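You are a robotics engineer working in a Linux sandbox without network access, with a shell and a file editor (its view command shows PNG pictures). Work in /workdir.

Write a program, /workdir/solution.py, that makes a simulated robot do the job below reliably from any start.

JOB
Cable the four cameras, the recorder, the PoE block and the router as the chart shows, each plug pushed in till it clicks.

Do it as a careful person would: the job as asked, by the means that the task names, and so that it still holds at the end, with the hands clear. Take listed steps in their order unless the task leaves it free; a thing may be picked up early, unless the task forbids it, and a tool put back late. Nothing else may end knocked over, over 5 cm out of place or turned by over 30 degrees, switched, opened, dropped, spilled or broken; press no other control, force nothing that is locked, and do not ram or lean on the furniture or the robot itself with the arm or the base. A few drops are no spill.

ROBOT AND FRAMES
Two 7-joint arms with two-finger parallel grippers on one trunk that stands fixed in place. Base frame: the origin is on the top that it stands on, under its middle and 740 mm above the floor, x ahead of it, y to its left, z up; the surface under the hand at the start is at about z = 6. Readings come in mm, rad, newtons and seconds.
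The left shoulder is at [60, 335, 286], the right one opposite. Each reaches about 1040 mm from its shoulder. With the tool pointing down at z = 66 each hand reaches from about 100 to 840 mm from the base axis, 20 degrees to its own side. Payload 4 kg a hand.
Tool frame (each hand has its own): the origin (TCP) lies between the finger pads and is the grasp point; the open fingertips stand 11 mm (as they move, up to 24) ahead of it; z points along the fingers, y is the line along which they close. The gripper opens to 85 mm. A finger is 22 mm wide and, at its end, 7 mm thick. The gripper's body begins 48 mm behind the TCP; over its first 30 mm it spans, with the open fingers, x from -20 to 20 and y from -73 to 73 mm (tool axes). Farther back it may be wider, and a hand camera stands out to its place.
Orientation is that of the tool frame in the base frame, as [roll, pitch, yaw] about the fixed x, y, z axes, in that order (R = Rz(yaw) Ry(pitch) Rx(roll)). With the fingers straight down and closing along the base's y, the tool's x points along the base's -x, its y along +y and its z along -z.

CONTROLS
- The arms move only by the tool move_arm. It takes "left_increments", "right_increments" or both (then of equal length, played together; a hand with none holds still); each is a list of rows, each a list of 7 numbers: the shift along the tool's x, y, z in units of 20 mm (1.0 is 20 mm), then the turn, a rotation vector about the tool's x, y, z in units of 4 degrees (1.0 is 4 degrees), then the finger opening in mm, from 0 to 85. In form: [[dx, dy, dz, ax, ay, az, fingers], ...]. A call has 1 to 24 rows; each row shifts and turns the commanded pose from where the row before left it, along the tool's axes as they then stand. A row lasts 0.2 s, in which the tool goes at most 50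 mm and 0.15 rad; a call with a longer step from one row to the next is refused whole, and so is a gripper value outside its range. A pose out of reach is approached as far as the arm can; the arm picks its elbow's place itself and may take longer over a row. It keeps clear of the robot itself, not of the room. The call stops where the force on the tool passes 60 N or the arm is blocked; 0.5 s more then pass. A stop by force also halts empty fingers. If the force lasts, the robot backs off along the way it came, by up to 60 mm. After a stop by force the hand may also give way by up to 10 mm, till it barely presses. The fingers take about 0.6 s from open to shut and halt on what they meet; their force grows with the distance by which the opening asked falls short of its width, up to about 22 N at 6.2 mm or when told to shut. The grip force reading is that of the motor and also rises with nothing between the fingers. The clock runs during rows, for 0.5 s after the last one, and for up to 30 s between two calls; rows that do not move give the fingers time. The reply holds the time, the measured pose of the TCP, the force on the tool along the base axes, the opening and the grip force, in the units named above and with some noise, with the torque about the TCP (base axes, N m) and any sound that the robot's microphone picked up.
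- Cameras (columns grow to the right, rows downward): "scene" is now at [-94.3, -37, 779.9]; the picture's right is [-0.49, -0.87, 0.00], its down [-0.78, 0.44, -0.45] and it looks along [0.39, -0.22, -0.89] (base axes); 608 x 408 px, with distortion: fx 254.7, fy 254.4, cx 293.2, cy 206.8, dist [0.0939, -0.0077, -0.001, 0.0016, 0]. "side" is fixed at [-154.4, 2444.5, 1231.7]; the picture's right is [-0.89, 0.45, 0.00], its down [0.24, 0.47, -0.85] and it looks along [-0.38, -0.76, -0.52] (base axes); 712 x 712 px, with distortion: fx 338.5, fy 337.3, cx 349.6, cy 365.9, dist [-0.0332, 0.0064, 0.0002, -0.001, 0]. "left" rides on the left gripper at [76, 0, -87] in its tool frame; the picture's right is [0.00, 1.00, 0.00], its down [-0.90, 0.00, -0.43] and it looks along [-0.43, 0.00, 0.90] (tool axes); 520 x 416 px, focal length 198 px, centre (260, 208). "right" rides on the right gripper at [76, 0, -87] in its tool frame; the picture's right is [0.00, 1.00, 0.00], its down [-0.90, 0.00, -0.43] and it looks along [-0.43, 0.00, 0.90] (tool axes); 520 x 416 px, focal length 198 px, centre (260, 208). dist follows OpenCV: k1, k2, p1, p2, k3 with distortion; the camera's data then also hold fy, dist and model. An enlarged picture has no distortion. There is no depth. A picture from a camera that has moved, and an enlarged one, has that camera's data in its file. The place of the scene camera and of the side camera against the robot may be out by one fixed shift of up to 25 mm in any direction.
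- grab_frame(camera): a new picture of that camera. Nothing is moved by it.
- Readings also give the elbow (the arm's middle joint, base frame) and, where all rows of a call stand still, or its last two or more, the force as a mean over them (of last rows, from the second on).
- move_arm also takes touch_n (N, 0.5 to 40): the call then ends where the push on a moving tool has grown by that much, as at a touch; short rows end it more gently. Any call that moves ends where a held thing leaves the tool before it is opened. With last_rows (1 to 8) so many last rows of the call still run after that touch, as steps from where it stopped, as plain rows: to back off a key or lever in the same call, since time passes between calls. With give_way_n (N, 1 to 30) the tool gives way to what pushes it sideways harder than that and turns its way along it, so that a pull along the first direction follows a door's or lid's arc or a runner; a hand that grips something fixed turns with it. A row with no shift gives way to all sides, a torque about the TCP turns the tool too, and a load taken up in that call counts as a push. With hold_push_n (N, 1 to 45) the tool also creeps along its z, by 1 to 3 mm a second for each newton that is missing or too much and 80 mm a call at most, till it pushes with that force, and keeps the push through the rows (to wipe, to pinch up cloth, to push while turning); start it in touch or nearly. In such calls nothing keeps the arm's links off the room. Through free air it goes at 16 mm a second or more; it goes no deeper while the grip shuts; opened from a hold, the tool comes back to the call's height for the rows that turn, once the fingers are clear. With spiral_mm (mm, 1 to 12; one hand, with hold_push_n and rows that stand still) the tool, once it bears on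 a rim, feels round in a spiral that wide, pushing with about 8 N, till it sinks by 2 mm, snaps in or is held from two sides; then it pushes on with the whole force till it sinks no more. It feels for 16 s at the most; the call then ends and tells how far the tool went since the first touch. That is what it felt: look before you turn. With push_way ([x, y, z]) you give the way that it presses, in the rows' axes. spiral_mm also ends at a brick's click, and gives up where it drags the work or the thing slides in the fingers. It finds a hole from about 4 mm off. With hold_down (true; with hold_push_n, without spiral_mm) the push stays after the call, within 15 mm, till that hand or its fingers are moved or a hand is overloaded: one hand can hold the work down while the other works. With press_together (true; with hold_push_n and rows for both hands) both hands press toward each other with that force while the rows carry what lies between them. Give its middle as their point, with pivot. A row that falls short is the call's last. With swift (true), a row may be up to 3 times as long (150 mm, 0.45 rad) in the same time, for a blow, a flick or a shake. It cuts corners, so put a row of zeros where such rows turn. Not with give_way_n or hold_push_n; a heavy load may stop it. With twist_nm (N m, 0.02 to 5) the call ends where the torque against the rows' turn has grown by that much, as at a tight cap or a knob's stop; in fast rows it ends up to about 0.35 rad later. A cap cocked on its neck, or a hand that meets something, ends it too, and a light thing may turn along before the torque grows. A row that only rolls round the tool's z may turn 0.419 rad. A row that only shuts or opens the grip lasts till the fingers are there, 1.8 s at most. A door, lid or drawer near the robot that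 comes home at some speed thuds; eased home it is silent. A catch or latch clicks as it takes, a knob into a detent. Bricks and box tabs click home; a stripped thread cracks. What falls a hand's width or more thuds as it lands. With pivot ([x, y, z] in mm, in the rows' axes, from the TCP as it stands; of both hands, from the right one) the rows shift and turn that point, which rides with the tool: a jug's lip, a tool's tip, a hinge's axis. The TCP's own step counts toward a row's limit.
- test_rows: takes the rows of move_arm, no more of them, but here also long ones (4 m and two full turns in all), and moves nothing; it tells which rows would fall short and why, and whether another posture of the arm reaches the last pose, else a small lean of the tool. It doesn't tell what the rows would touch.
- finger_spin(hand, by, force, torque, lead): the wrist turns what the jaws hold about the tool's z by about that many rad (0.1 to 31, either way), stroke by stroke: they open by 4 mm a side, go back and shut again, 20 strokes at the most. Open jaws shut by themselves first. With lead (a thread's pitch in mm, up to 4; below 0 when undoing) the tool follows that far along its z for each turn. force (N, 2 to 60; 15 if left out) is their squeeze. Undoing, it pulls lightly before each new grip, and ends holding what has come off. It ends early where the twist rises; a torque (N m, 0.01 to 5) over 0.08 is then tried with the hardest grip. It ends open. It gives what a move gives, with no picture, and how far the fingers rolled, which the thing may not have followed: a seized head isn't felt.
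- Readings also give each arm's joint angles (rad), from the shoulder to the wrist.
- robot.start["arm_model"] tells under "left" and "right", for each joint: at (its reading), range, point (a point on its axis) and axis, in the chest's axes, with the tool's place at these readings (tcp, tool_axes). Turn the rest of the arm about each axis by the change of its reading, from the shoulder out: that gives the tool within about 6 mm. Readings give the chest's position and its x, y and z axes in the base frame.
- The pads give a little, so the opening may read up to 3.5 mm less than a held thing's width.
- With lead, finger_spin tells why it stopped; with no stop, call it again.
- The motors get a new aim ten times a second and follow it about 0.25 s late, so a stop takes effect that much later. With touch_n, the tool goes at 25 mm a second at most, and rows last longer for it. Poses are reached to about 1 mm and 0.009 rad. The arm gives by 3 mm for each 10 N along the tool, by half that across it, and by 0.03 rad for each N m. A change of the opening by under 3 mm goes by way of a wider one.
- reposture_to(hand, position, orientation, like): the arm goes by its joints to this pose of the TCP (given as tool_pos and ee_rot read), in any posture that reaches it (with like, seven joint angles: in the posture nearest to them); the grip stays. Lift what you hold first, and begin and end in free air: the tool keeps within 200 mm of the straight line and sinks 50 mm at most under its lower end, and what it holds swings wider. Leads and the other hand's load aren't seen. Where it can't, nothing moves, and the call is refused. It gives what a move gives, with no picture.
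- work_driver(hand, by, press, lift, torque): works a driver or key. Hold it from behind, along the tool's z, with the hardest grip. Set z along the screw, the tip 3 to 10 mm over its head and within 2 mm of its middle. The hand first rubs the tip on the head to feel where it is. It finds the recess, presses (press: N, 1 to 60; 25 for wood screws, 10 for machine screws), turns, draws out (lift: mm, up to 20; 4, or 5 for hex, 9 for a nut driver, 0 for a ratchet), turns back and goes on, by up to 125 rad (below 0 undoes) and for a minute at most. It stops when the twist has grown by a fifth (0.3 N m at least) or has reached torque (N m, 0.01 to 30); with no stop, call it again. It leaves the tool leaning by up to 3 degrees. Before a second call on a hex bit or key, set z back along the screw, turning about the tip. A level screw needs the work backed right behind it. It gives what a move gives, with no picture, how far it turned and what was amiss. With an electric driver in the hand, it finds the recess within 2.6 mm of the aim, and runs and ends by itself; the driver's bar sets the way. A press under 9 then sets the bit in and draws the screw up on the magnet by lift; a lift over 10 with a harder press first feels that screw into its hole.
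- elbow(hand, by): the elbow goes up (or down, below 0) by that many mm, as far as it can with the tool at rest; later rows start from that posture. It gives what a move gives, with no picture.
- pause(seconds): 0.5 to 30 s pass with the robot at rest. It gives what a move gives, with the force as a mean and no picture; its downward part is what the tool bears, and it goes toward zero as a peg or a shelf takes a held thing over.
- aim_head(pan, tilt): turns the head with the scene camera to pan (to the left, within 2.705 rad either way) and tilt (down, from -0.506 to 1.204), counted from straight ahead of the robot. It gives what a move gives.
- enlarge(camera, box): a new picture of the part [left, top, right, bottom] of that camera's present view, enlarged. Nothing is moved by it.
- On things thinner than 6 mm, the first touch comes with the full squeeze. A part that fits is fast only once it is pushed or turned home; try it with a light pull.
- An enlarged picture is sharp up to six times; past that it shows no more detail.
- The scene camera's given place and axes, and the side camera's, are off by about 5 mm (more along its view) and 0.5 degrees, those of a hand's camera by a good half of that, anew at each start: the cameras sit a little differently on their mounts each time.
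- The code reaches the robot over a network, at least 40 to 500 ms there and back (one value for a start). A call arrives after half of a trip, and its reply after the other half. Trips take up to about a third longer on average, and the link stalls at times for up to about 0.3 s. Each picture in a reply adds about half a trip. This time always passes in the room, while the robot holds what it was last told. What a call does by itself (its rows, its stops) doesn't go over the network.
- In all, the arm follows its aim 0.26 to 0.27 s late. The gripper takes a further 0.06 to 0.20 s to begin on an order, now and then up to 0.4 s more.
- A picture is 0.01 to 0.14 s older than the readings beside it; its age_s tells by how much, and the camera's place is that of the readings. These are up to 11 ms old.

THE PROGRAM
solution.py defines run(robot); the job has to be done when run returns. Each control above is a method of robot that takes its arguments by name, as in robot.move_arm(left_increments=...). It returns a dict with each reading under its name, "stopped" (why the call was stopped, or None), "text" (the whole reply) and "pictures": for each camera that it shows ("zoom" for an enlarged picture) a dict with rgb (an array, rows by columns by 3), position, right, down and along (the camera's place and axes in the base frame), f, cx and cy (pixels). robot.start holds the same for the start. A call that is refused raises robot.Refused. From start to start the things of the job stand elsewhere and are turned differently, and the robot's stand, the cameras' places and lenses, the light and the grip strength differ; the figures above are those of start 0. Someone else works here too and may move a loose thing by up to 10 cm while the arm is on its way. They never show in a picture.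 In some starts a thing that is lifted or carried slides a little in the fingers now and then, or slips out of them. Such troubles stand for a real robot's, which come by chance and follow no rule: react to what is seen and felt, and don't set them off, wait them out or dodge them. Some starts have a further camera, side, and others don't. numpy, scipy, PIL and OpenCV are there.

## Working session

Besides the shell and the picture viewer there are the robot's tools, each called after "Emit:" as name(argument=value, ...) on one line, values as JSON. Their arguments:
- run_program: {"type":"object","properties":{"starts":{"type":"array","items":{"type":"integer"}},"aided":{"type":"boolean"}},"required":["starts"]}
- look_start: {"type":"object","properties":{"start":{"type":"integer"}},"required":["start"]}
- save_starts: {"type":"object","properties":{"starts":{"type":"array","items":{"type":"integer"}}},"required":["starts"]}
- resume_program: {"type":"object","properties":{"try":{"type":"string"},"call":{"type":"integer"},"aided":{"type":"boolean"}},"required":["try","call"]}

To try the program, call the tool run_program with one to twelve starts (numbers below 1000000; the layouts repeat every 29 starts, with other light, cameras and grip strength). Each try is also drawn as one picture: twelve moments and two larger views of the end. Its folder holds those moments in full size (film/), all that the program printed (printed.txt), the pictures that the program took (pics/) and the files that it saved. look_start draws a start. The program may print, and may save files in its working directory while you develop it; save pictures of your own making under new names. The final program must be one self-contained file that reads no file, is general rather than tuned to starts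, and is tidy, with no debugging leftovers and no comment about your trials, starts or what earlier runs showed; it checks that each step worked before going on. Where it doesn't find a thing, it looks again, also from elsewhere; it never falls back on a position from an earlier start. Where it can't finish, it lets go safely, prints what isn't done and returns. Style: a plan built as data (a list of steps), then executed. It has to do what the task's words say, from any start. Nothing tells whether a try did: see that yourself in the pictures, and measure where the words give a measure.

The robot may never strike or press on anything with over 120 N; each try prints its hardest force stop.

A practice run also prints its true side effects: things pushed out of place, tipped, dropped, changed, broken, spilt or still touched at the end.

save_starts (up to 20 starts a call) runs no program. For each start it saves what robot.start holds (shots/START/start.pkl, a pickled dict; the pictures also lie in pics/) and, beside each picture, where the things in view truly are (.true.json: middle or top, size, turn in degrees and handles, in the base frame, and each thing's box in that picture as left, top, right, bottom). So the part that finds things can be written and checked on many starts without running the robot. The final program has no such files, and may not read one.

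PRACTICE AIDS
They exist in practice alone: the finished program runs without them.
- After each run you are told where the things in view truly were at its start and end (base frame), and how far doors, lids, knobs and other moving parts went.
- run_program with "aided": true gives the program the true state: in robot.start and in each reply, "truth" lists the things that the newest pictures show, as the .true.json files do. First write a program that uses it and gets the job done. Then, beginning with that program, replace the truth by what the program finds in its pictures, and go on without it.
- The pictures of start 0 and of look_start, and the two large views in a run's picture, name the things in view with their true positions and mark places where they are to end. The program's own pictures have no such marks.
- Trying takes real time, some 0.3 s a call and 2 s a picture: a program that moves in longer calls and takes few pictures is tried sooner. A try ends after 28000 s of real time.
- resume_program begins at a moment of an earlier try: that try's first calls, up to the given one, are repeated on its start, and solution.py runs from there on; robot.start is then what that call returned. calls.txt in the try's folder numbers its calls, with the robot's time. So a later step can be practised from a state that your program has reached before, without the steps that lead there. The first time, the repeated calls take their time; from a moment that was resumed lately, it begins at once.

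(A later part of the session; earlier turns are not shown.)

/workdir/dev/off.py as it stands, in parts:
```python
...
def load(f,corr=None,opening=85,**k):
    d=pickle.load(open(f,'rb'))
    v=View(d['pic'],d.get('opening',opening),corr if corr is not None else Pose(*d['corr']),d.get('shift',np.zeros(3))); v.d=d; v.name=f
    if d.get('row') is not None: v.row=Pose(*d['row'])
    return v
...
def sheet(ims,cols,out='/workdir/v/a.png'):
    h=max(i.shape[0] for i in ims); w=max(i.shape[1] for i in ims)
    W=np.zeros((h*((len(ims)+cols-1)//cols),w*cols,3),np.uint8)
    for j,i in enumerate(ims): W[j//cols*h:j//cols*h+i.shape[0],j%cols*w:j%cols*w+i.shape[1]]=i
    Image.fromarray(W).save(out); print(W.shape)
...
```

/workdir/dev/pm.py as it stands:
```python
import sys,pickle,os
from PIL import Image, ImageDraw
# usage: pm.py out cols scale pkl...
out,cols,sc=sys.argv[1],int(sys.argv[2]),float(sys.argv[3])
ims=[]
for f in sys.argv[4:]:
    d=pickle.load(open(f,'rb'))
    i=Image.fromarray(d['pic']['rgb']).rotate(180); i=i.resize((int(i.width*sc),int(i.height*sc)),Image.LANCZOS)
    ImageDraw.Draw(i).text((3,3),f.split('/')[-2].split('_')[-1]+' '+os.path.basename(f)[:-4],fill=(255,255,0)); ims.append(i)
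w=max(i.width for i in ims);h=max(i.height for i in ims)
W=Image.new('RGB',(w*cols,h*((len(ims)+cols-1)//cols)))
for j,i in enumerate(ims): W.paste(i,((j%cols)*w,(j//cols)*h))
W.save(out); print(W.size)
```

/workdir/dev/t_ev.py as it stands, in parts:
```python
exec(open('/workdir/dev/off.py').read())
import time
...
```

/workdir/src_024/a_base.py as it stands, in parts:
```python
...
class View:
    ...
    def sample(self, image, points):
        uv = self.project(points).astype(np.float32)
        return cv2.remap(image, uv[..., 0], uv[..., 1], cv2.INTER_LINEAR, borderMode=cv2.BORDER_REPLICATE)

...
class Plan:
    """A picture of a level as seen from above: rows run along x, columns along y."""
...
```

Emit:
run_program(starts=[4,13,14,17,19,23,0,2,7,21,27], aided=true)

```text
start 4: the program ran to its end; ended at 406 s after 142 calls; force stops 0; side effects: none; picture: runs/025_start4/film.png
truly, at the start (base frame, mm): white patch lead middle [198.0, -84.0, 5.0]; first white patch plug middle [265.0, -7.0, 5.0], turned -67.0 degrees; second white patch plug middle [301.0, -70.0, 5.0], turned -58.0 degrees; red patch lead middle [267.0, -213.0, 3.0]; first red patch plug middle [372.0, -193.0, 5.0], turned -105.0 degrees; second red patch plug middle [349.0, -282.0, 5.0], turned -105.0 degrees; orange patch lead middle [149.0, 90.0, 3.0]; first orange patch plug middle [249.0, 125.0, 5.0], turned -97.0 degrees; second orange patch plug middle [239.0, 34.0, 5.0], turned -96.0 degrees; black patch lead middle [202.0, -536.0, 3.0]; first black patch plug middle [278.0, -461.0, 5.0], turned -71.0 degrees; second black patch plug middle [308.0, -548.0, 5.0], turned -71.0 degrees; purple patch lead middle [267.0, -84.0, 3.0]; first purple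 patch plug middle [352.0, -18.0, 5.0], turned -78.0 degrees; second purple patch plug middle [369.0, -110.0, 5.0], turned -77.0 degrees; pink patch lead middle [223.0, -410.0, 3.0]
truly, at the end (base frame, mm): white patch lead middle [200.0, -89.0, 5.0]; first white patch plug middle [265.0, -6.0, 5.0], turned -66.0 degrees; second white patch plug middle [312.0, -98.0, 5.0], turned -72.0 degrees; red patch lead middle [295.0, 19.0, 12.0]; first red patch plug middle [374.0, 86.0, 5.0], turned -82.0 degrees; second red patch plug middle [405.0, -29.0, 16.0], turned -90.0 degrees; orange patch lead middle [148.0, 91.0, 3.0]; first orange patch plug middle [249.0, 125.0, 5.0], turned -97.0 degrees; second orange patch plug middle [239.0, 42.0, 5.0], turned -91.0 degrees; black patch lead middle [202.0, -536.0, 3.0]; first black patch plug middle [278.0, -461.0, 5.0], turned -71.0 degrees; purple patch lead middle [267.0, -85.0, 3.0]; first purple patch plug middle [352.0, -18.0, 5.0], turned -77.0 degrees; second purple patch plug middle [369.0, -110.0, 5.0], turned -77.0 degrees; pink patch lead middle [223.0, -410.0, 3.0]; first pink patch plug middle [288.0, -326.0, 5.0], turned -63.0 degrees

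start 13: the program ran to its end; ended at 483 s after 192 calls; force stops 0; side effects: none; picture: runs/025_start13/film.png
truly, at the start (base frame, mm): white patch lead middle [121.0, 55.0, 3.0]; first white patch plug middle [210.0, 114.0, 5.0], turned -82.0 degrees; second white patch plug middle [223.0, 23.0, 5.0], turned -82.0 degrees; red patch lead middle [208.0, -147.0, 3.0]; first red patch plug middle [304.0, -100.0, 5.0], turned -90.0 degrees; second red patch plug middle [304.0, -192.0, 5.0], turned -90.0 degrees; orange patch lead middle [146.0, 220.0, 3.0]; first orange patch plug middle [250.0, 242.0, 5.0], turned -104.0 degrees; second orange patch plug middle [228.0, 152.0, 5.0], turned -104.0 degrees; black patch lead middle [213.0, -331.0, 3.0]; first black patch plug middle [319.0, -343.0, 5.0], turned -123.0 degrees; second black patch plug middle [270.0, -421.0, 5.0], turned -122.0 degrees; purple patch lead middle [209.0, -99.0, 6.0]; first purple patch plug middle [303.0, -51.0, 5.0], turned -89.0 degrees; second purple patch plug middle [305.0, -143.0, 5.0], turned -88.0 degrees; pink patch lead middle [140.0, -200.0, 5.0]
truly, at the end (base frame, mm): white patch lead middle [116.0, 65.0, 3.0]; first white patch plug middle [192.0, 152.0, 5.0], turned -64.0 degrees; second white patch plug middle [221.0, 40.0, 5.0], turned -75.0 degrees; red patch lead middle [223.0, 78.0, 10.0]; first red patch plug middle [246.0, 173.0, 6.0], turned -58.0 degrees; second red patch plug middle [355.0, 71.0, 16.0], turned -90.0 degrees; orange patch lead middle [150.0, 226.0, 3.0]; first orange patch plug middle [250.0, 242.0, 5.0], turned -105.0 degrees; second orange patch plug middle [240.0, 193.0, 5.0], turned -84.0 degrees; purple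 patch lead middle [203.0, -97.0, 5.0]; first purple patch plug middle [295.0, -33.0, 5.0], turned -80.0 degrees; second purple patch plug middle [299.0, -148.0, 5.0], turned -90.0 degrees; pink patch lead middle [139.0, -196.0, 3.0]; first pink patch plug middle [221.0, -126.0, 5.0], turned -77.0 degrees; second pink patch plug middle [244.0, -228.0, 5.0], turned -81.0 degrees; second white patch plug latch middle [234.0, 43.0, 10.0], turned to -0.0 degrees (shut 0.0, open 8.0)
truly, parts that move: second white patch plug latch turns from 0 (shut) to 8 (open) degrees: -0 at the start, -0 to -0 on the way, -0 at the end

start 14: the program ran to its end; ended at 561 s after 212 calls; force stops 0; side effects: rig cam b socket is still touched; rig red plug a is still touched; picture: runs/025_start14/film.png
truly, at the start (base frame, mm): white patch lead middle [201.0, 116.0, 3.0]; first white patch plug middle [307.0, 128.0, 5.0], turned -109.0 degrees; second white patch plug middle [277.0, 41.0, 5.0], turned -109.0 degrees; red patch lead middle [222.0, -237.0, 4.0]; first red patch plug middle [287.0, -150.0, 5.0], turned -61.0 degrees; second red patch plug middle [326.0, -231.0, 5.0], turned -61.0 degrees; orange patch lead middle [263.0, 286.0, 3.0]; first orange patch plug middle [358.0, 335.0, 5.0], turned -88.0 degrees; second orange patch plug middle [361.0, 243.0, 5.0], turned -88.0 degrees; black patch lead middle [180.0, -392.0, 3.0]; first black patch plug middle [285.0, -408.0, 5.0], turned -124.0 degrees; second black patch plug middle [234.0, -484.0, 5.0], turned -124.0 degrees; purple patch lead middle [245.0, -14.0, 3.0]; first purple patch plug middle [349.0, 24.0, 5.0], turned -99.0 degrees; second purple patch plug middle [334.0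, -67.0, 5.0], turned -99.0 degrees; pink patch lead middle [244.0, -315.0, 6.0]
truly, at the end (base frame, mm): white patch lead middle [186.0, 117.0, 3.0]; first white patch plug middle [306.0, 125.0, 5.0], turned -111.0 degrees; second white patch plug middle [223.0, 5.0, 5.0], turned -135.0 degrees; red patch lead middle [261.0, -5.0, 43.0]; first red patch plug middle [265.0, 23.0, 75.0], turned -90.0 degrees; second red patch plug middle [405.0, 21.0, 16.0], turned -90.0 degrees; orange patch lead middle [263.0, 286.0, 3.0]; first orange patch plug middle [358.0, 335.0, 5.0], turned -88.0 degrees; second orange patch plug middle [361.0, 243.0, 5.0], turned -88.0 degrees; black patch lead middle [180.0, -392.0, 3.0]; first black patch plug middle [285.0, -408.0, 5.0], turned -124.0 degrees; second black patch plug middle [234.0, -484.0, 5.0], turned -124.0 degrees; purple patch lead middle [236.0, -52.0, 3.0]; first purple patch plug middle [329.0, -13.0, 5.0], turned -96.0 degrees; second purple patch plug middle [332.0, -64.0, 5.0], turned -78.0 degrees; pink patch lead middle [241.0, -273.0, 3.0]

start 17: the program ran to its end; ended at 561 s after 246 calls; force stops 0; side effects: rig red plug a is still touched; picture: runs/025_start17/film.png
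truly, at the start (base frame, mm): white patch lead middle [149.0, 10.0, 5.0]; first white patch plug middle [255.0, -3.0, 5.0], turned -123.0 degrees; red patch lead middle [198.0, -241.0, 3.0]; first red patch plug middle [293.0, -194.0, 5.0], turned -89.0 degrees; second red patch plug middle [295.0, -286.0, 5.0], turned -89.0 degrees; orange patch lead middle [160.0, 219.0, 3.0]; first orange patch plug middle [265.0, 231.0, 5.0], turned -109.0 degrees; second orange patch plug middle [235.0, 144.0, 5.0], turned -109.0 degrees; purple patch lead middle [186.0, -83.0, 3.0]; first purple patch plug middle [289.0, -54.0, 5.0], turned -100.0 degrees; second purple patch plug middle [273.0, -144.0, 5.0], turned -100.0 degrees; pink patch lead middle [166.0, -408.0, 5.0]; first bench bullet lead socket middle [486.0, 92.0, 10.0], turned -92.0 degrees; second bench bullet lead socket middle [533.0, 95.0, 10.0], turned -79.0 degrees; second bench bullet lead middle [552.0, 70.0, 12.0]; first bench bullet lead middle [540.0, 110.0, 4.0]
truly, at the end (base frame, mm): white patch lead middle [147.0, 14.0, 5.0]; first white patch plug middle [258.0, 16.0, 5.0], turned -114.0 degrees; second white patch plug middle [203.0, -82.0, 5.0], turned -124.0 degrees; red patch lead middle [212.0, -56.0, 45.0]; first red patch plug middle [216.0, -27.0, 78.0], turned -87.0 degrees; second red patch plug middle [355.0, -29.0, 16.0], turned -90.0 degrees; orange patch lead middle [160.0, 219.0, 3.0]; first orange patch plug middle [265.0, 231.0, 5.0], turned -109.0 degrees; second orange patch plug middle [235.0, 144.0, 5.0], turned -109.0 degrees; purple patch lead middle [186.0, -83.0, 3.0]; first purple patch plug middle [289.0, -54.0, 5.0], turned -100.0 degrees; second purple patch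 plug middle [273.0, -145.0, 5.0], turned -100.0 degrees; pink patch lead middle [166.0, -408.0, 5.0]; first bench bullet lead socket middle [415.0, 78.0, 10.0], turned -82.0 degrees; first red patch plug latch middle [230.0, -26.0, 78.0], turned to -0.0 degrees (shut 0.0, open 8.0); second bench bullet lead socket middle [422.0, 110.0, 13.0], turned -79.0 degrees
truly, parts that move: first purple patch plug latch turns from 0 (shut) to 8 (open) degrees: -0 at the start, -0 to -0 on the way, -0 at the end; first white patch plug latch turns from 0 (shut) to 8 (open) degrees: -0 at the start, -0 to -0 on the way, -0 at the end; second purple patch plug latch turns from 0 (shut) to 8 (open) degrees: -0 at the start, -0 to -0 on the way, -0 at the end; first red patch plug latch turns from 0 (shut) to 8 (open) degrees: -0 at the start, -0 to -0 on the way, -0 at the end; second red patch plug latch turns from 0 (shut) to 8 (open) degrees: -0 at the start, -0 to -0 on the way, -0 at the end; second orange patch plug latch turns from 0 (shut) to 8 (open) degrees: -0 at the start, -0 to -0 on the way, -0 at the end; first orange patch plug latch turns from 0 (shut) to 8 (open) degrees: -0 at the start, -0 to -0 on the way, -0 at the end; first pink patch plug latch turns from 0 (shut) to 8 (open) degrees: -0 at the start, -0 to -0 on the way, -0 at the end

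start 19: the program ran to its end; ended at 487 s after 199 calls; force stops 0; side effects: none; picture: runs/025_start19/film.png
truly, at the start (base frame, mm): white patch lead middle [186.0, 155.0, 3.0]; first white patch plug middle [293.0, 156.0, 5.0], turned -115.0 degrees; second white patch plug middle [254.0, 72.0, 5.0], turned -115.0 degrees; red patch lead middle [236.0, -76.0, 5.0]; first red patch plug middle [334.0, -28.0, 5.0], turned -89.0 degrees; second red patch plug middle [331.0, -124.0, 5.0], turned -91.0 degrees; orange patch lead middle [183.0, 315.0, 3.0]; first orange patch plug middle [278.0, 362.0, 5.0], turned -89.0 degrees; second orange patch plug middle [280.0, 270.0, 5.0], turned -89.0 degrees; black patch lead middle [199.0, -258.0, 5.0]; first black patch plug middle [301.0, -220.0, 5.0], turned -96.0 degrees; second black patch plug middle [287.0, -320.0, 5.0], turned -99.0 degrees; purple patch lead middle [262.0, -17.0, 3.0]; first purple patch plug middle [364.0, 17.0, 5.0], turned -97.0 degrees; second purple patch plug middle [352.0, -74.0, 5.0], turned -97.0 degrees; pink patch lead middle [264.0, -208.0, 3.0]
truly, at the end (base frame, mm): white patch lead middle [187.0, 139.0, 3.0]; first white patch plug middle [268.0, 89.0, 5.0], turned -144.0 degrees; second white patch plug middle [253.0, 71.0, 5.0], turned -112.0 degrees; red patch lead middle [323.0, 181.0, 8.0]; first red patch plug middle [430.0, 232.0, 9.0], turned -93.0 degrees; second red patch plug middle [405.0, 121.0, 16.0], turned -90.0 degrees; orange patch lead middle [182.0, 315.0, 3.0]; first orange patch plug middle [278.0, 362.0, 5.0], turned -89.0 degrees; second orange patch plug middle [277.0, 269.0, 5.0], turned -89.0 degrees; black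 patch lead middle [199.0, -258.0, 5.0]; first black patch plug middle [301.0, -220.0, 5.0], turned -96.0 degrees; purple patch lead middle [262.0, -17.0, 3.0]; first purple patch plug middle [364.0, 17.0, 5.0], turned -97.0 degrees; second purple patch plug middle [352.0, -74.0, 5.0], turned -97.0 degrees; pink patch lead middle [264.0, -208.0, 3.0]; first pink patch plug middle [364.0, -171.0, 5.0], turned -96.0 degrees

start 23: the program ran to its end; ended at 350 s after 142 calls; force stops 0; side effects: none; picture: runs/025_start23/film.png
truly, at the start (base frame, mm): white patch lead middle [203.0, 107.0, 3.0]; first white patch plug middle [299.0, 155.0, 5.0], turned -89.0 degrees; second white patch plug middle [300.0, 63.0, 5.0], turned -89.0 degrees; red patch lead middle [189.0, -78.0, 3.0]; first red patch plug middle [286.0, -34.0, 5.0], turned -91.0 degrees; second red patch plug middle [284.0, -126.0, 5.0], turned -91.0 degrees; orange patch lead middle [219.0, 356.0, 3.0]; first orange patch plug middle [316.0, 400.0, 5.0], turned -91.0 degrees; second orange patch plug middle [314.0, 308.0, 5.0], turned -91.0 degrees; black patch lead middle [209.0, -391.0, 3.0]; first black patch plug middle [291.0, -324.0, 5.0], turned -77.0 degrees; second black patch plug middle [313.0, -413.0, 5.0], turned -77.0 degrees; purple patch lead middle [220.0, 49.0, 5.0]; first purple patch plug middle [312.0, 104.0, 5.0], turned -85.0 degrees; second purple patch plug middle [318.0, 12.0, 5.0], turned -84.0 degrees; pink patch lead middle [172.0, -184.0, 3.0]
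truly, at the end (base frame, mm): white patch lead middle [204.0, 105.0, 3.0]; first white patch plug middle [299.0, 139.0, 5.0], turned -97.0 degrees; second white patch plug middle [300.0, 63.0, 5.0], turned -89.0 degrees; red patch lead middle [274.0, 209.0, 5.0]; first red patch plug middle [193.0, 287.0, 5.0], turned 21.0 degrees; second red patch plug middle [301.0, 313.0, 16.0], turned 14.0 degrees; orange patch lead middle [219.0, 356.0, 3.0]; first orange patch plug middle [316.0, 400.0, 5.0], turned -91.0 degrees; second orange patch plug middle [314.0, 308.0, 5.0], turned -91.0 degrees; black patch lead middle [209.0, -391.0, 3.0]; first black patch plug middle [291.0, -324.0, 5.0], turned -77.0 degrees; second black patch plug middle [313.0, -413.0, 5.0], turned -77.0 degrees; purple patch lead middle [220.0, 49.0, 5.0]; first purple patch plug middle [312.0, 104.0, 5.0], turned -85.0 degrees; second purple patch plug middle [318.0, 12.0, 5.0], turned -84.0 degrees; pink patch lead middle [172.0, -184.0, 3.0]

start 0: the program ran to its end; ended at 500 s after 163 calls; force stops 0; side effects: none; picture: runs/025_start0/film.png
truly, at the start (base frame, mm): white patch lead middle [246.0, 79.0, 3.0]; first white patch plug middle [341.0, 128.0, 5.0], turned -88.0 degrees; second white patch plug middle [344.0, 36.0, 5.0], turned -88.0 degrees; red patch lead middle [193.0, -157.0, 4.0]; first red patch plug middle [294.0, -128.0, 5.0], turned -100.0 degrees; second red patch plug middle [281.0, -215.0, 12.0], turned -98.0 degrees; orange patch lead middle [152.0, 144.0, 5.0]; first orange patch plug middle [245.0, 199.0, 5.0], turned -84.0 degrees; second orange patch plug middle [252.0, 105.0, 5.0], turned -85.0 degrees; black patch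 lead middle [238.0, -410.0, 3.0]; first black patch plug middle [343.0, -423.0, 5.0], turned -123.0 degrees; second black patch plug middle [294.0, -501.0, 5.0], turned -123.0 degrees; purple patch lead middle [226.0, -43.0, 3.0]; first purple patch plug middle [327.0, -11.0, 5.0], turned -98.0 degrees; second purple patch plug middle [314.0, -102.0, 5.0], turned -98.0 degrees; pink patch lead middle [221.0, -271.0, 3.0]
truly, at the end (base frame, mm): white patch lead middle [235.0, 163.0, 5.0]; first white patch plug middle [307.0, 246.0, 5.0], turned -66.0 degrees; second white patch plug middle [343.0, 144.0, 5.0], turned -74.0 degrees; red patch lead middle [285.0, 75.0, 10.0]; first red patch plug middle [332.0, 191.0, 5.0], turned -52.0 degrees; second red patch plug middle [405.0, 21.0, 16.0], turned -90.0 degrees; orange patch lead middle [173.0, 113.0, 3.0]; first orange patch plug middle [248.0, 203.0, 5.0], turned -65.0 degrees; second orange patch plug middle [281.0, 69.0, 5.0], turned -86.0 degrees; black patch lead middle [241.0, -427.0, 3.0]; first black patch plug middle [304.0, -340.0, 5.0], turned -61.0 degrees; second black patch plug middle [344.0, -418.0, 5.0], turned -58.0 degrees; purple patch lead middle [230.0, -66.0, 3.0]; first purple patch plug middle [326.0, -83.0, 5.0], turned -122.0 degrees; second purple patch plug middle [314.0, -103.0, 5.0], turned -89.0 degrees; pink patch lead middle [221.0, -271.0, 3.0]

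start 2: the program ran to its end; ended at 502 s after 182 calls; force stops 0; side effects: none; picture: runs/025_start2/film.png
truly, at the start (base frame, mm): white patch lead middle [255.0, 98.0, 5.0]; first white patch plug middle [356.0, 143.0, 5.0], turned -91.0 degrees; second white patch plug middle [345.0, 38.0, 5.0], turned -97.0 degrees; red patch lead middle [202.0, -191.0, 3.0]; first red patch plug middle [297.0, -143.0, 5.0], turned -89.0 degrees; second red patch plug middle [299.0, -235.0, 5.0], turned -89.0 degrees; orange patch lead middle [220.0, 286.0, 3.0]; first orange patch plug middle [325.0, 268.0, 5.0], turned -125.0 degrees; second orange patch plug middle [272.0, 192.0, 5.0], turned -125.0 degrees; black patch lead middle [181.0, -443.0, 3.0]; first black patch plug middle [284.0, -415.0, 5.0], turned -101.0 degrees; second black patch plug middle [267.0, -506.0, 5.0], turned -100.0 degrees; purple patch lead middle [225.0, 9.0, 5.0]; first purple patch plug middle [326.0, -3.0, 5.0], turned -125.0 degrees; second purple patch plug middle [286.0, -81.0, 5.0], turned -122.0 degrees; pink patch lead middle [242.0, -324.0, 3.0]
truly, at the end (base frame, mm): white patch lead middle [231.0, 141.0, 9.0]; first white patch plug middle [302.0, 244.0, 5.0], turned -60.0 degrees; second white patch plug middle [338.0, 73.0, 8.0], turned -98.0 degrees; red patch lead middle [297.0, 63.0, 13.0]; first red patch plug middle [377.0, 135.0, 5.0], turned -76.0 degrees; second red patch plug middle [405.0, 21.0, 16.0], turned -90.0 degrees; orange patch lead middle [224.0, 281.0, 3.0]; first orange patch plug middle [325.0, 268.0, 5.0], turned -125.0 degrees; second orange patch plug middle [288.0, 196.0, 5.0], turned -118.0 degrees; purple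 patch lead middle [244.0, 94.0, 3.0]; first purple patch plug middle [335.0, 45.0, 5.0], turned -142.0 degrees; second purple patch plug middle [284.0, 2.0, 5.0], turned -131.0 degrees; pink patch lead middle [242.0, -324.0, 3.0]; first pink patch plug middle [333.0, -268.0, 5.0], turned -84.0 degrees; second pink patch plug middle [343.0, -360.0, 5.0], turned -84.0 degrees; second white patch plug latch middle [351.0, 71.0, 13.0], turned to -0.0 degrees (shut 0.0, open 8.0)
truly, parts that move: second white patch plug latch turns from 0 (shut) to 8 (open) degrees: -0 at the start, -0 to -0 on the way, -0 at the end

start 7: the program ran to its end; ended at 492 s after 175 calls; force stops 0; side effects: none; picture: runs/025_start7/film.png
truly, at the start (base frame, mm): white patch lead middle [248.0, 20.0, 3.0]; first white patch plug middle [351.0, 55.0, 5.0], turned -95.0 degrees; second white patch plug middle [336.0, -33.0, 5.0], turned -94.0 degrees; red patch lead middle [275.0, -160.0, 5.0]; first red patch plug middle [378.0, -132.0, 5.0], turned -101.0 degrees; second red patch plug middle [360.0, -228.0, 5.0], turned -103.0 degrees; orange patch lead middle [202.0, 232.0, 3.0]; first orange patch plug middle [285.0, 299.0, 5.0], turned -77.0 degrees; second orange patch plug middle [307.0, 210.0, 5.0], turned -76.0 degrees; black patch lead middle [299.0, -465.0, 3.0]; first black patch plug middle [404.0, -445.0, 5.0], turned -105.0 degrees; second black patch plug middle [380.0, -534.0, 5.0], turned -105.0 degrees; purple patch lead middle [247.0, 66.0, 5.0]; first purple patch plug middle [350.0, 93.0, 5.0], turned -101.0 degrees; second purple patch plug middle [333.0, 3.0, 5.0], turned -101.0 degrees; pink patch lead middle [192.0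, -192.0, 3.0]
truly, at the end (base frame, mm): white patch lead middle [265.0, 151.0, 5.0]; first white patch plug middle [312.0, 260.0, 5.0], turned -48.0 degrees; second white patch plug middle [382.0, 134.0, 5.0], turned -72.0 degrees; red patch lead middle [297.0, 70.0, 11.0]; first red patch plug middle [373.0, 155.0, 5.0], turned -68.0 degrees; second red patch plug middle [405.0, 21.0, 16.0], turned -90.0 degrees; orange patch lead middle [201.0, 232.0, 3.0]; first orange patch plug middle [285.0, 299.0, 5.0], turned -77.0 degrees; second orange patch plug middle [304.0, 210.0, 5.0], turned -76.0 degrees; black patch lead middle [229.0, -455.0, 3.0]; first black patch plug middle [285.0, -355.0, 5.0], turned -54.0 degrees; second black patch plug middle [340.0, -464.0, 5.0], turned -68.0 degrees; purple patch lead middle [263.0, 53.0, 3.0]; first purple patch plug middle [351.0, 95.0, 5.0], turned -87.0 degrees; second purple patch plug middle [360.0, 54.0, 5.0], turned -66.0 degrees; pink patch lead middle [193.0, -192.0, 3.0]

start 21: the program ran to its end; ended at 537 s after 184 calls; force stops 0; side effects: none; picture: runs/025_start21/film.png
truly, at the start (base frame, mm): white patch lead middle [130.0, 106.0, 3.0]; first white patch plug middle [236.0, 118.0, 5.0], turned -109.0 degrees; second white patch plug middle [206.0, 31.0, 5.0], turned -109.0 degrees; red patch lead middle [223.0, -116.0, 3.0]; first red patch plug middle [324.0, -83.0, 5.0], turned -98.0 degrees; second red patch plug middle [312.0, -174.0, 5.0], turned -97.0 degrees; orange patch lead middle [239.0, 347.0, 3.0]; first orange patch plug middle [342.0, 374.0, 5.0], turned -101.0 degrees; second orange patch plug middle [325.0, 283.0, 5.0], turned -101.0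 degrees; black patch lead middle [205.0, -317.0, 3.0]; first black patch plug middle [308.0, -292.0, 5.0], turned -102.0 degrees; second black patch plug middle [289.0, -382.0, 5.0], turned -102.0 degrees; purple patch lead middle [171.0, 69.0, 5.0]; first purple patch plug middle [277.0, 61.0, 5.0], turned -120.0 degrees; second purple patch plug middle [232.0, -20.0, 5.0], turned -120.0 degrees; pink patch lead middle [99.0, -144.0, 4.0]
truly, at the end (base frame, mm): white patch lead middle [192.0, 180.0, 6.0]; first white patch plug middle [251.0, 296.0, 10.0], turned -50.0 degrees; second white patch plug middle [302.0, 119.0, 5.0], turned -93.0 degrees; red patch lead middle [274.0, 137.0, 10.0]; first red patch plug middle [380.0, 193.0, 9.0], turned -91.0 degrees; second red patch plug middle [355.0, 71.0, 16.0], turned -90.0 degrees; orange patch lead middle [239.0, 346.0, 3.0]; first orange patch plug middle [342.0, 374.0, 5.0], turned -101.0 degrees; second orange patch plug middle [325.0, 282.0, 5.0], turned -101.0 degrees; black patch lead middle [187.0, -347.0, 3.0]; purple patch lead middle [177.0, 93.0, 3.0]; first purple patch plug middle [278.0, 60.0, 5.0], turned -133.0 degrees; second purple patch plug middle [220.0, -1.0, 5.0], turned -129.0 degrees; pink patch lead middle [160.0, -109.0, 3.0]; first pink patch plug middle [280.0, -77.0, 5.0], turned -100.0 degrees; second pink patch plug middle [201.0, -226.0, 5.0], turned -135.0 degrees

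start 27: the program ran to its end; ended at 562 s after 206 calls; force stops 0; side effects: rig red plug a is still touched; picture: runs/025_start27/film.png
truly, at the start (base frame, mm): white patch lead middle [222.0, 103.0, 3.0]; first white patch plug middle [318.0, 150.0, 5.0], turned -90.0 degrees; second white patch plug middle [318.0, 58.0, 5.0], turned -90.0 degrees; red patch lead middle [199.0, -72.0, 5.0]; first red patch plug middle [297.0, -31.0, 5.0], turned -93.0 degrees; second red patch plug middle [293.0, -127.0, 5.0], turned -95.0 degrees; orange patch lead middle [335.0, 356.0, 3.0]; first orange patch plug middle [440.0, 335.0, 5.0], turned -127.0 degrees; second orange patch plug middle [384.0, 261.0, 5.0], turned -127.0 degrees; black patch lead middle [288.0, -488.0, 3.0]; first black patch plug middle [364.0, -414.0, 5.0], turned -71.0 degrees; second black patch plug middle [394.0, -501.0, 5.0], turned -71.0 degrees; purple patch lead middle [244.0, -117.0, 3.0]; first purple patch plug middle [344.0, -80.0, 5.0], turned -95.0 degrees; second purple patch plug middle [335.0, -171.0, 5.0], turned -95.0 degrees; pink patch lead middle [189.0, -280.0, 3.0]
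truly, at the end (base frame, mm): white patch lead middle [276.0, 190.0, 3.0]; first white patch plug middle [348.0, 258.0, 5.0], turned -76.0 degrees; second white patch plug middle [383.0, 191.0, 5.0], turned -66.0 degrees; red patch lead middle [316.0, 88.0, 11.0]; first red patch plug middle [415.0, 154.0, 11.0], turned -89.0 degrees; second red patch plug middle [405.0, 21.0, 16.0], turned -90.0 degrees; orange patch lead middle [335.0, 356.0, 3.0]; first orange patch plug middle [440.0, 335.0, 5.0], turned -127.0 degrees; second orange patch plug middle [385.0, 262.0, 5.0], turned -127.0 degrees; black patch lead middle [292.0, -383.0, 6.0]; purple patch lead middle [244.0, -117.0, 3.0]; first purple patch plug middle [344.0, -80.0, 5.0], turned -95.0 degrees; second purple patch plug middle [335.0, -171.0, 5.0], turned -95.0 degrees; pink patch lead middle [193.0, -282.0, 3.0]; first pink patch plug middle [296.0, -285.0, 5.0], turned -119.0 degrees; first red patch plug latch middle [428.0, 154.0, 15.0], turned to -0.0 degrees (shut 0.0, open 8.0)
truly, parts that move: first red patch plug latch turns from 0 (shut) to 8 (open) degrees: -0 at the start, -0 to -0 on the way, -0 at the end
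```

```bash
cd /workdir; for s in 4 13 14 17 19 23; do echo == $s; grep -E " socket <|TANGLED|HELD|TROUBLE|slid|landed|HEARD|socket near|socket held" runs/025_start$s/log.txt | awk '$1<260' | sed -E 's/ -?0.0 -?0.0>/>/; s/^ *([0-9]+)\.[0-9] +/\1 /; s/socket </</; s/\.[0-9]+//g; s/ [89] \|//' | cut -c1-70 | tr '\n' ';'; echo; done
```

```text
== 4
67 <101 86 1> 0;67 <148 90 6> 0;67 TANGLED True;73 <100 86 2> 0;73 <148 90 6> 0;79 socket near <100 86 1 1 -1> 0 lean 10;100 TROUBLE the cable of camera B is caught;112 <95 104 -4> 0;112 <161 82 102> 0;118 socket near <95 103 -6 0 -7> 0 lean 10;133 TROUBLE the left hand lost what it held;139 <94 133 -33> 0;139 <142 88 77> 0;139 TROUBLE the left arm has no room for its way;141 <94 134 -33> 0;141 <141 88 77> 0;141 TROUBLE the left arm has no room for its way;144 <94 134 -33> 0;144 <142 88 77> 0;144 TROUBLE the left arm has no room for its way;
== 13
60 <98 85 2> 0;60 <146 89 -0> 0;60 TANGLED True;67 <99 85 2> 0;67 <146 89 -0> 0;74 socket near <98 85 2 1 -0> 0 lean 10;91 landed <9 102 -0 0 -0> [1, 0, -0];108 socket held <0 -0 -0 | 0> 0 1 front 1;108 HELD camera B;116 <23 89 6> 0;116 <74 91 25> 0;129 <25 82 9> 0;129 <75 87 27> 0;136 socket near <74 87 28 0 3> 0 lean 10;149 HEARD thud;156 landed <9 102 17 | -0 -0 -0> [1, -0, 1];164 landed <6 70 13 | -0 0 0> [-0, 1, 0];170 landed <8 87 12 | 0 0 0> [-0, 0, 0];172 TROUBLE the socket of camera C found no flat place;184 <23 128 -15> 0;184 <34 95 25> 0;191 socket near <37 93 11 | 25 -7 -15> 0 lean 10;209 landed <8 70 10 | -0 -0 0> [1, -0, 1];226 socket held <0 -0 -0 | 0> 0 0 front 1;226 HELD camera C;234 <17 64 29> 0;234 <27 141 -23> 0;241 slide from [1, 0, -0];244 slid [0, 31, 0] [0, -2, 4];249 <20 91 17> 0;249 <27 141 -23> 0;
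== 14
65 <98 91 -9> 0;65 <141 88 11> 0;65 TANGLED True;72 <98 92 -10> 0;72 <141 88 11> 0;79 socket near <97 91 -10 1 -1> 0 lean 10;98 landed <8 102 7 | -0 -0 0> [2, 0, 0];114 socket held <-0 0 -0 | 0> 0 1 front 2;114 HELD camera B;123 <35 98 -10> 0;123 <83 90 33> 0;138 <35 108 -15> 0;138 <82 95 28> 0;145 socket near <82 94 10 | 27 2 -5> 0 lean 10;168 landed <8 69 -0> [-0, 0, 0];184 socket held <0 -1 -0 | 0> 0 1 front 0;184 HELD camera C;193 <29 70 25> 0;193 <29 112 -15> 0;201 slide from [-0, -0, -0];204 slid [-0, 31, 0] [-0, -1, 4];209 <31 125 -22> 0;209 <33 88 15> 0;
== 17
73 <99 89 7 | -1> 0;73 <145 87 7 | 10> 0;73 TANGLED True;79 <99 89 7 | -2> 0;79 <146 87 7 | 10> 0;86 socket near <99 89 -1 0 -0> 0 lean 10;102 landed <9 102 -0 0 0> [2, -0, -0];121 socket held <7 0 0 | 0> 0 1 front -5;121 TROUBLE the socket of camera B does not sit well in the fingers;133 <58 29 7 | 35> 0;133 <105 51 7 | 53> 0;140 slide from [1, 0, 0];143 slid [-0, 32, -0] [-0, 0, 4];148 <45 51 7 | 24> 0;148 <90 68 7 | 44> 0;154 socket near <44 51 24 1 2> 0 lean 10;169 landed <8 101 0 0 -0> [0, 0, 1];188 socket held <8 -0 0 | 0> 0 0 front -6;188 TROUBLE the socket of camera B does not sit well in the fingers;200 <42 46 7 | 26> 0;200 <87 65 7 | 46> 0;207 socket near <86 64 10 | 46 3 1> 0 lean 10;217 HEARD thud;217 TROUBLE the left hand lost what it held;225 <39 93 7 | -5> 0;225 <96 78 7 | 45> 0;232 socket near <93 77 17 | 43 9 -5> 0 lean 10;247 landed <8 70 16 | 0 0 0> [0, -1, 0];254 landed <8 98 20 | 0> [1, -0, -0];259 landed <8 88 19 | 0 0 -0> [0, 0, -0];
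== 19
56 <102 83 -7> 0;56 <147 90 1> 0;56 TANGLED True;62 <102 83 -7> 0;62 <148 90 1> 0;69 socket near <102 83 -7 1 -0> 0 lean 10;85 landed <8 103 0 0 0> [1, -0, -0];101 socket held <-1 0 -0 | 0> 0 1 front 2;101 HELD camera B;109 <31 99 -12> 0;109 <117 52 71> 0;121 <30 114 -19> 0;121 <113 55 68> 0;128 socket near <112 56 70 -4 4> 0 lean 10;145 landed <8 69 0 -0 -0> [1, -0, 0];159 socket held <-0 -0 -0 | 0> 0 1 front 2;159 HELD camera C;166 <29 75 16> 0;166 <50 51 6> 0;172 slide from [1, -0, -0];175 slid [1, 31, -0] [1, -2, 4];180 <42 116 -4> 0;180 <50 52 6> 0;
== 23
59 <102 86 1> 0;59 <147 90 8> 0;59 TANGLED True;65 <102 86 0> 0;65 <148 90 8> 0;72 socket near <102 86 7 | 1 0 -0> 0 lean 10;95 TROUBLE the cable of camera B is caught;108 <103 100 -8> 0;108 <152 94 12> 0;114 socket near <103 100 -8 -0 -1> 0 lean 10;140 landed <8 100 -0 0 -0> [1, 0, 0];158 socket held <3 1 0 | -1> 0 0 front -1;158 TROUBLE the socket of camera B does not sit well in the fingers;172 <91 113 -17> 0;172 <138 92 20> 0;178 socket near <136 94 12 | 25 -5 14> 0 lean 20;197 landed <8 70 11 | -0 -0 0> [1, 0, -1];216 socket held <-3 -0 -0 | 0> 0 1 front 5;216 HELD camera C;223 <41 132 -34> 0;223 <107 64 16> 0;230 slide from [0, 0, -0];233 slid [0, -31, -1] [-0, 0, 0];238 <41 140 -31> 0;238 <107 74 9> 0;
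```

```bash
cd /workdir; for s in 0 2 7 21 27 4 13 14 17 19 23; do echo == $s; grep -E "LATCH|DROPPED|FLIPPED|RELAY|SEATED|TROUBLE|HEARD|inspect" runs/025_start$s/log.txt | sed -E 's/ -?0.0 -?0.0>/>/; s/^ *([0-9]+)\.[0-9] +/\1 /; s/inspect ([a-z]+) <.*>/i/; s/LATCH [a-z]+ //; s/(-?[0-9]{2,})\.[0-9]+/\1/g' | cut -c1-60 | tr '\n' ';'; echo; done
```

```text
== 0
72 i 0.73 0.73 0.61;72 True;96 HEARD thud;96 DROPPED white;135 i 0.59 0.74 0.73;135 True;159 HEARD thud, thud;159 DROPPED black;173 i 0.75 0.69 0.66;173 True;201 HEARD thud;201 DROPPED white;237 i 0.58 0.72 0.71;237 True;264 HEARD thud;264 DROPPED black;277 i 0.72 0.66 0.58;277 True;310 i 0.55 0.66 0.7;310 True;342 i 0.75 0.71 0.71;342 True;345 RELAY left 28 13 -25 to <-160 -30 80 | -104 -88 180>;421 FLIPPED True;421 TROUBLE the left arm has no room for its way;443 i 0.75 0.63 0.72;500 SEATED red recorder PoE 2;
== 2
73 i 0.73 0.56 0.64;73 True;100 HEARD thud;100 DROPPED white;157 i 0.55 0.61 0.7;157 True;184 HEARD thud;184 DROPPED black;196 i 0.72 0.69 0.6;196 True;220 HEARD thud, thud;220 DROPPED white;237 i 0.58 0.75 0.68;237 True;242 TROUBLE something lay in the fingers' way;264 i 0.72 0.73 0.61;264 True;289 i 0.58 0.57 0.67;289 True;318 i 0.73 0.68 0.69;318 True;322 RELAY right 28 13 -40 to <-160 -120 79 | 105 -88 -180>;397 FLIPPED True;412 i 0.76 0.59 0.75;469 SEATED red recorder PoE 2;479 i 0.7 0.55 0.61;488 TROUBLE the red plug has turned in the fingers;
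== 7
65 i 0.76 0.75 0.67;65 True;91 HEARD thud;91 DROPPED white;127 i 0.58 0.61 0.74;127 True;152 HEARD thud;152 DROPPED black;164 i 0.77 0.74 0.68;164 True;190 HEARD thud, thud;190 DROPPED white;224 i 0.6 0.72 0.74;224 True;250 HEARD thud, thud;250 DROPPED black;263 i 0.69 0.53 0.53;263 True;300 i 0.6 0.72 0.7;300 True;326 i 0.75 0.74 0.71;326 True;329 RELAY right 28 13 -25 to <-160 -120 79 | 105 -88 -180>;380 FLIPPED True;399 i 0.76 0.69 0.75;461 SEATED red recorder PoE 2;469 i 0.7 0.67 0.63;469 RELAY left 19 13 0.0 to <-79 101 24 | 0.0>;485 TROUBLE something lay in the fingers' way;
== 21
85 i 0.75 0.75 0.66;85 True;114 HEARD thud;114 DROPPED white;147 i 0.61 0.68 0.7;147 True;172 HEARD thud;172 DROPPED black;187 i 0.75 0.67 0.66;187 True;214 HEARD thud, thud;214 DROPPED white;224 TROUBLE no reach;241 i 0.76 0.75 0.68;241 True;252 TROUBLE no reach;274 i 0.74 0.68 0.68;274 True;278 RELAY right 28 13 -25 to <-100 -150 79 | 105 -88 -180>;354 FLIPPED True;374 i 0.75 0.72 0.75;436 SEATED red recorder PoE 2;445 i 0.76 0.75 0.73;537 SEATED red camera B;
== 27
70 i 0.74 0.76 0.63;70 True;93 HEARD thud;93 DROPPED white;131 i 0.56 0.67 0.69;131 True;154 HEARD thud;154 DROPPED black;156 HEARD thud;167 i 0.76 0.71 0.67;167 True;194 HEARD thud;194 DROPPED white;228 i 0.58 0.68 0.7;228 True;252 HEARD thud, thud;252 DROPPED black;254 HEARD thud, thud;258 HEARD thud, thud;265 i 0.7 0.55 0.54;265 True;291 i 0.66 0.73 0.78;291 True;316 i 0.73 0.69 0.69;316 True;319 RELAY right 28 13 -40 to <-160 0.0 79 | 105 -88 -180>;374 FLIPPED True;390 i 0.77 0.66 0.76;459 SEATED red recorder PoE 2;468 i 0.71 0.67 0.62;
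== 4
100 TROUBLE the cable of camera B is caught;133 TROUBLE the left hand lost what it held;139 TROUBLE the left arm has no room for its way;141 TROUBLE the left arm has no room for its way;144 TROUBLE the left arm has no room for its way;162 i 0.74 0.72 0.69;162 True;165 RELAY right 28 13 -25 to <-100 -210 79 | -60 -88 180>;242 FLIPPED True;274 i 0.63 0.45 0.36;274 RELAY left 28 13 0.0 to <-80 8.0 24 | -0.0>;347 i 0.76 0.68 0.73;406 SEATED red recorder PoE 2;
== 13
149 HEARD thud;172 TROUBLE the socket of camera C found no flat place;266 i 0.72 0.66 0.65;266 True;270 RELAY right 28 13 -25 to <-100 -120 80 | 104 -88 -180>;347 FLIPPED True;370 i 0.74 0.6 0.71;430 SEATED red recorder PoE 2;439 i 0.7 0.53 0.61;460 TROUBLE the left arm has no room for its way;464 TROUBLE the left arm has no room for its way;468 TROUBLE the left arm has no room for its way;468 TROUBLE the left arm has no room for its way;
== 14
228 i 0.73 0.69 0.66;228 True;232 RELAY left 28 13 -40 to <-100 0.0 79 | -104 -88 180>;309 FLIPPED True;322 i 0.75 0.55 0.73;378 SEATED red recorder PoE 2;394 i 0.68 0.67 0.55;458 TROUBLE the socket of camera B found no flat place;512 TROUBLE the socket of camera B found no flat place;
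== 17
121 TROUBLE the socket of camera B does not sit well in the ;188 TROUBLE the socket of camera B does not sit well in the ;217 HEARD thud;217 TROUBLE the left hand lost what it held;261 TROUBLE the socket of camera C found no flat place;308 i 0.73 0.67 0.68;308 True;312 RELAY right 28 13 -25 to <-100 -60 79 | 105 -88 -180>;379 FLIPPED True;399 i 0.76 0.64 0.74;457 SEATED red recorder PoE 2;467 i 0.72 0.62 0.65;505 TROUBLE something lay in the fingers' way;556 TROUBLE the socket of camera B does not sit well in the ;
== 19
196 i 0.72 0.6 0.65;196 True;199 RELAY left 28 13 -25 to <-100 30 79 | -59 -88 180>;283 FLIPPED True;300 i 0.61 0.32 0.39;380 SEATED red recorder PoE 2;394 i 0.7 0.56 0.61;487 SEATED red camera B;
== 23
95 TROUBLE the cable of camera B is caught;158 TROUBLE the socket of camera B does not sit well in the ;255 i 0.71 0.68 0.65;255 True;259 RELAY left 28 13 -25 to <-100 90 80 | -60 -88 180>;340 FLIPPED True;345 TROUBLE no hand reaches the red plug;350 TROUBLE no hand reaches the red plug;
```

```bash
cd /workdir; python3 dev/pm.py v/a.png 4 0.75 $(ls runs/025_start4/*socket.pkl | head -2) $(ls runs/025_start4/*sockets.pkl | sed -n '3,4p') $(ls runs/025_start23/*socket.pkl | head -2) $(ls runs/025_start23/*sockets.pkl | sed -n '3,4p') $(ls runs/025_start17/*socket.pkl | head -1) $(ls runs/025_start17/*sockets.pkl | sed -n '3p') $(ls runs/025_start19/*socket.pkl | head -1) $(ls runs/025_start19/*sockets.pkl | sed -n '3p')
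```

```text
(1560, 936)
```

View /workdir/v/a.png

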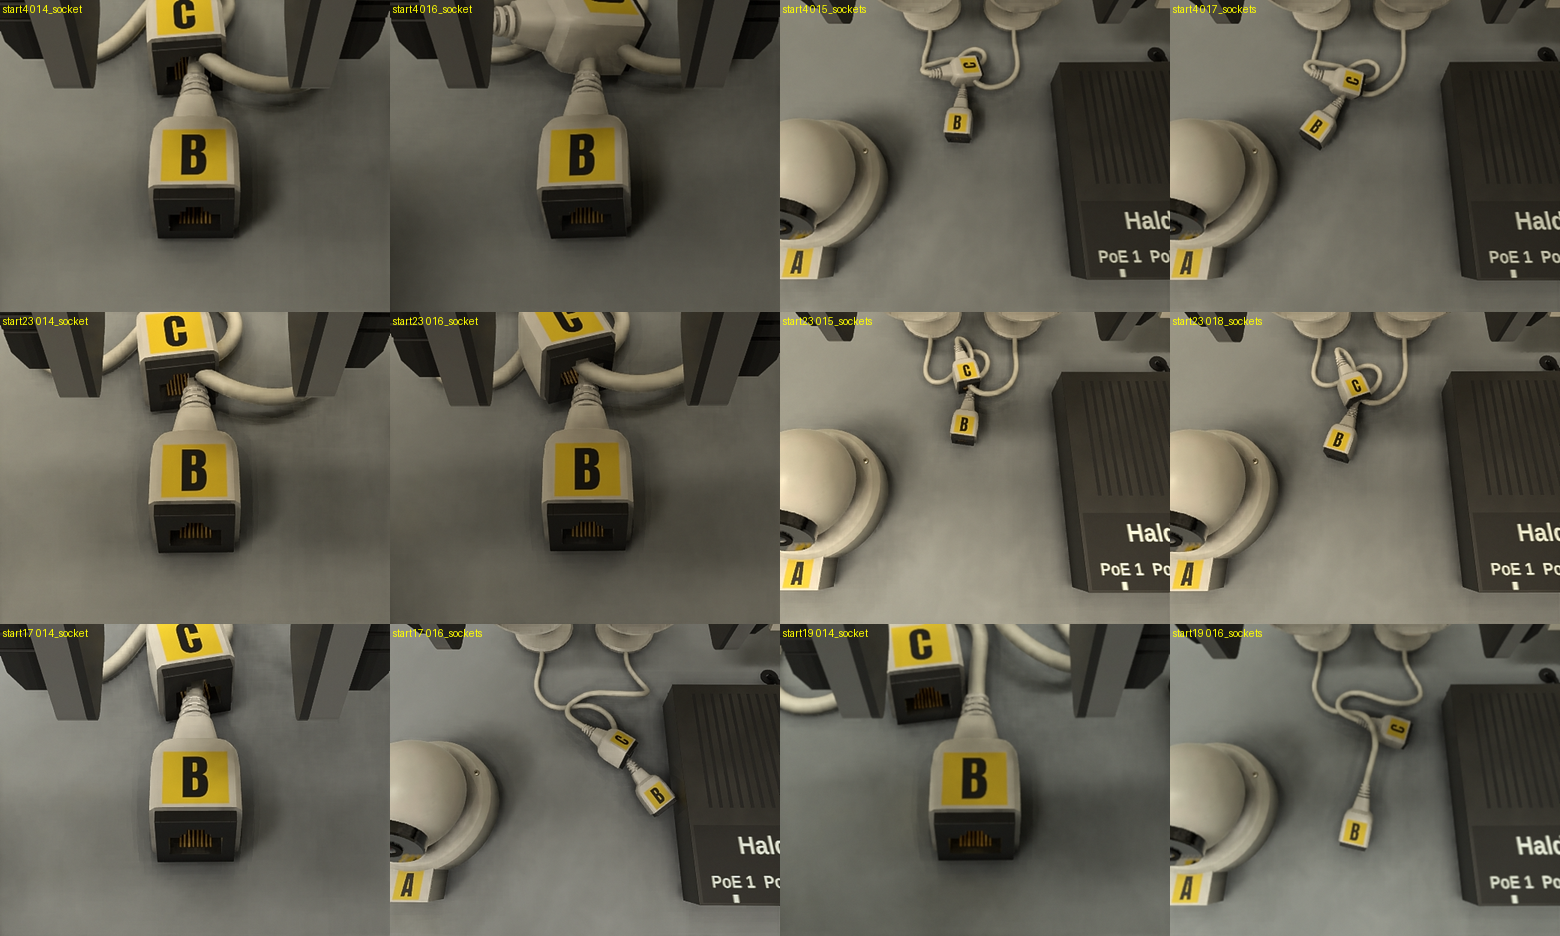

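```bash
cd /workdir; for d in runs/0{14,15,16,17,18,19,20,21,22,23}_start{4,17,19,23}; do [ -f $d/log.txt ] || continue; n=$(grep -c "socket" $d/log.txt); [ $n -gt 0 ] || continue; echo "== $d"; grep -E " socket <|TROUBLE|HEARD|socket near|stopped left.*(left the|limit)|SEATED.*camera [BC]" $d/log.txt | sed -E 's/ -?0.0 -?0.0>/>/; s/^ *([0-9]+)\.[0-9] +/\1 /; s/socket </</; s/\.[0-9]+//g; s/ [89] \|//; s/TROUBLE the/!/' | cut -c1-50 | head -22 | tr '\n' ';'; echo; done
```

```text
== runs/019_start4
391 ! pink plug does not sit well in the fingers;589 ! orange plug has turned in the fingers;616 ! orange plug does not sit well in the fingers;642 ! orange plug does not sit well in the fingers;680 <100 86 7 | 2> 0;680 <147 90 7 | 6> 0;682 socket near <146 90 6 2 -1> 0 lean 10;711 ! socket of camera C found no flat place;719 <23 105 7 | -4> 0;719 <61 112 7 | -26> 0;721 socket near <26 102 -3 -14 -12> 0 lean 10;1023 ! plug did not click;1096 ! red plug does not sit well in the fingers;1126 ! lead was caught on its way;1148 TROUBLE no loose red plug was found;1168 ! red plug is no longer where it was seen;1174 TROUBLE no loose red plug was found;1180 ! red plug is no longer where it was seen;1193 TROUBLE no loose red plug was found;1214 ! red plug is no longer where it was seen;1220 TROUBLE no loose red plug was found;
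== runs/021_start4
126 <101 86 7 | 2> 0;126 <148 90 7 | 6> 0;128 socket near <148 89 7 | 5 2 -2> 0 lean 10;142 stopped left the held thing left the tool; the;
== runs/022_start4
51 ! recorder's marks weren't seen well;79 ! recorder's marks weren't seen well;117 <100 86 2> 0;117 <147 89 6> 0;143 HEARD thud;143 stopped left the held thing left the tool; the;
== runs/022_start17
69 <99 89 -1> 0;69 <146 87 10> 0;
== runs/022_start19
52 <103 83 -7> 0;52 <148 90 1> 0;
== runs/022_start23
56 <102 86 0> 0;56 <148 89 8> 0;58 stopped left the force on the tool passed its l;
```

```bash
cd /workdir; python3 - <<'E'
exec(open('dev/off.py').read())
import glob
ims=[]
for s in (4,23,17,14,13,19):
    v=load(sorted(glob.glob(f'runs/025_start{s}/*sockets.pkl'))[0])
    P=Plan(v.row.p[:2]+(90,25),v.row.p[:2]+(215,155),8,0.25)
    im=v.sample(v.rgb,P.points[::-1,::-1]); im=np.clip(im.astype(float)*1.3,0,255).astype(np.uint8)
    cv2.putText(im,str(s),(5,20),0,0.7,(255,255,0)); ims.append(im)
sheet(ims,3)
E
```

```text
(1002, 1563, 3)
```

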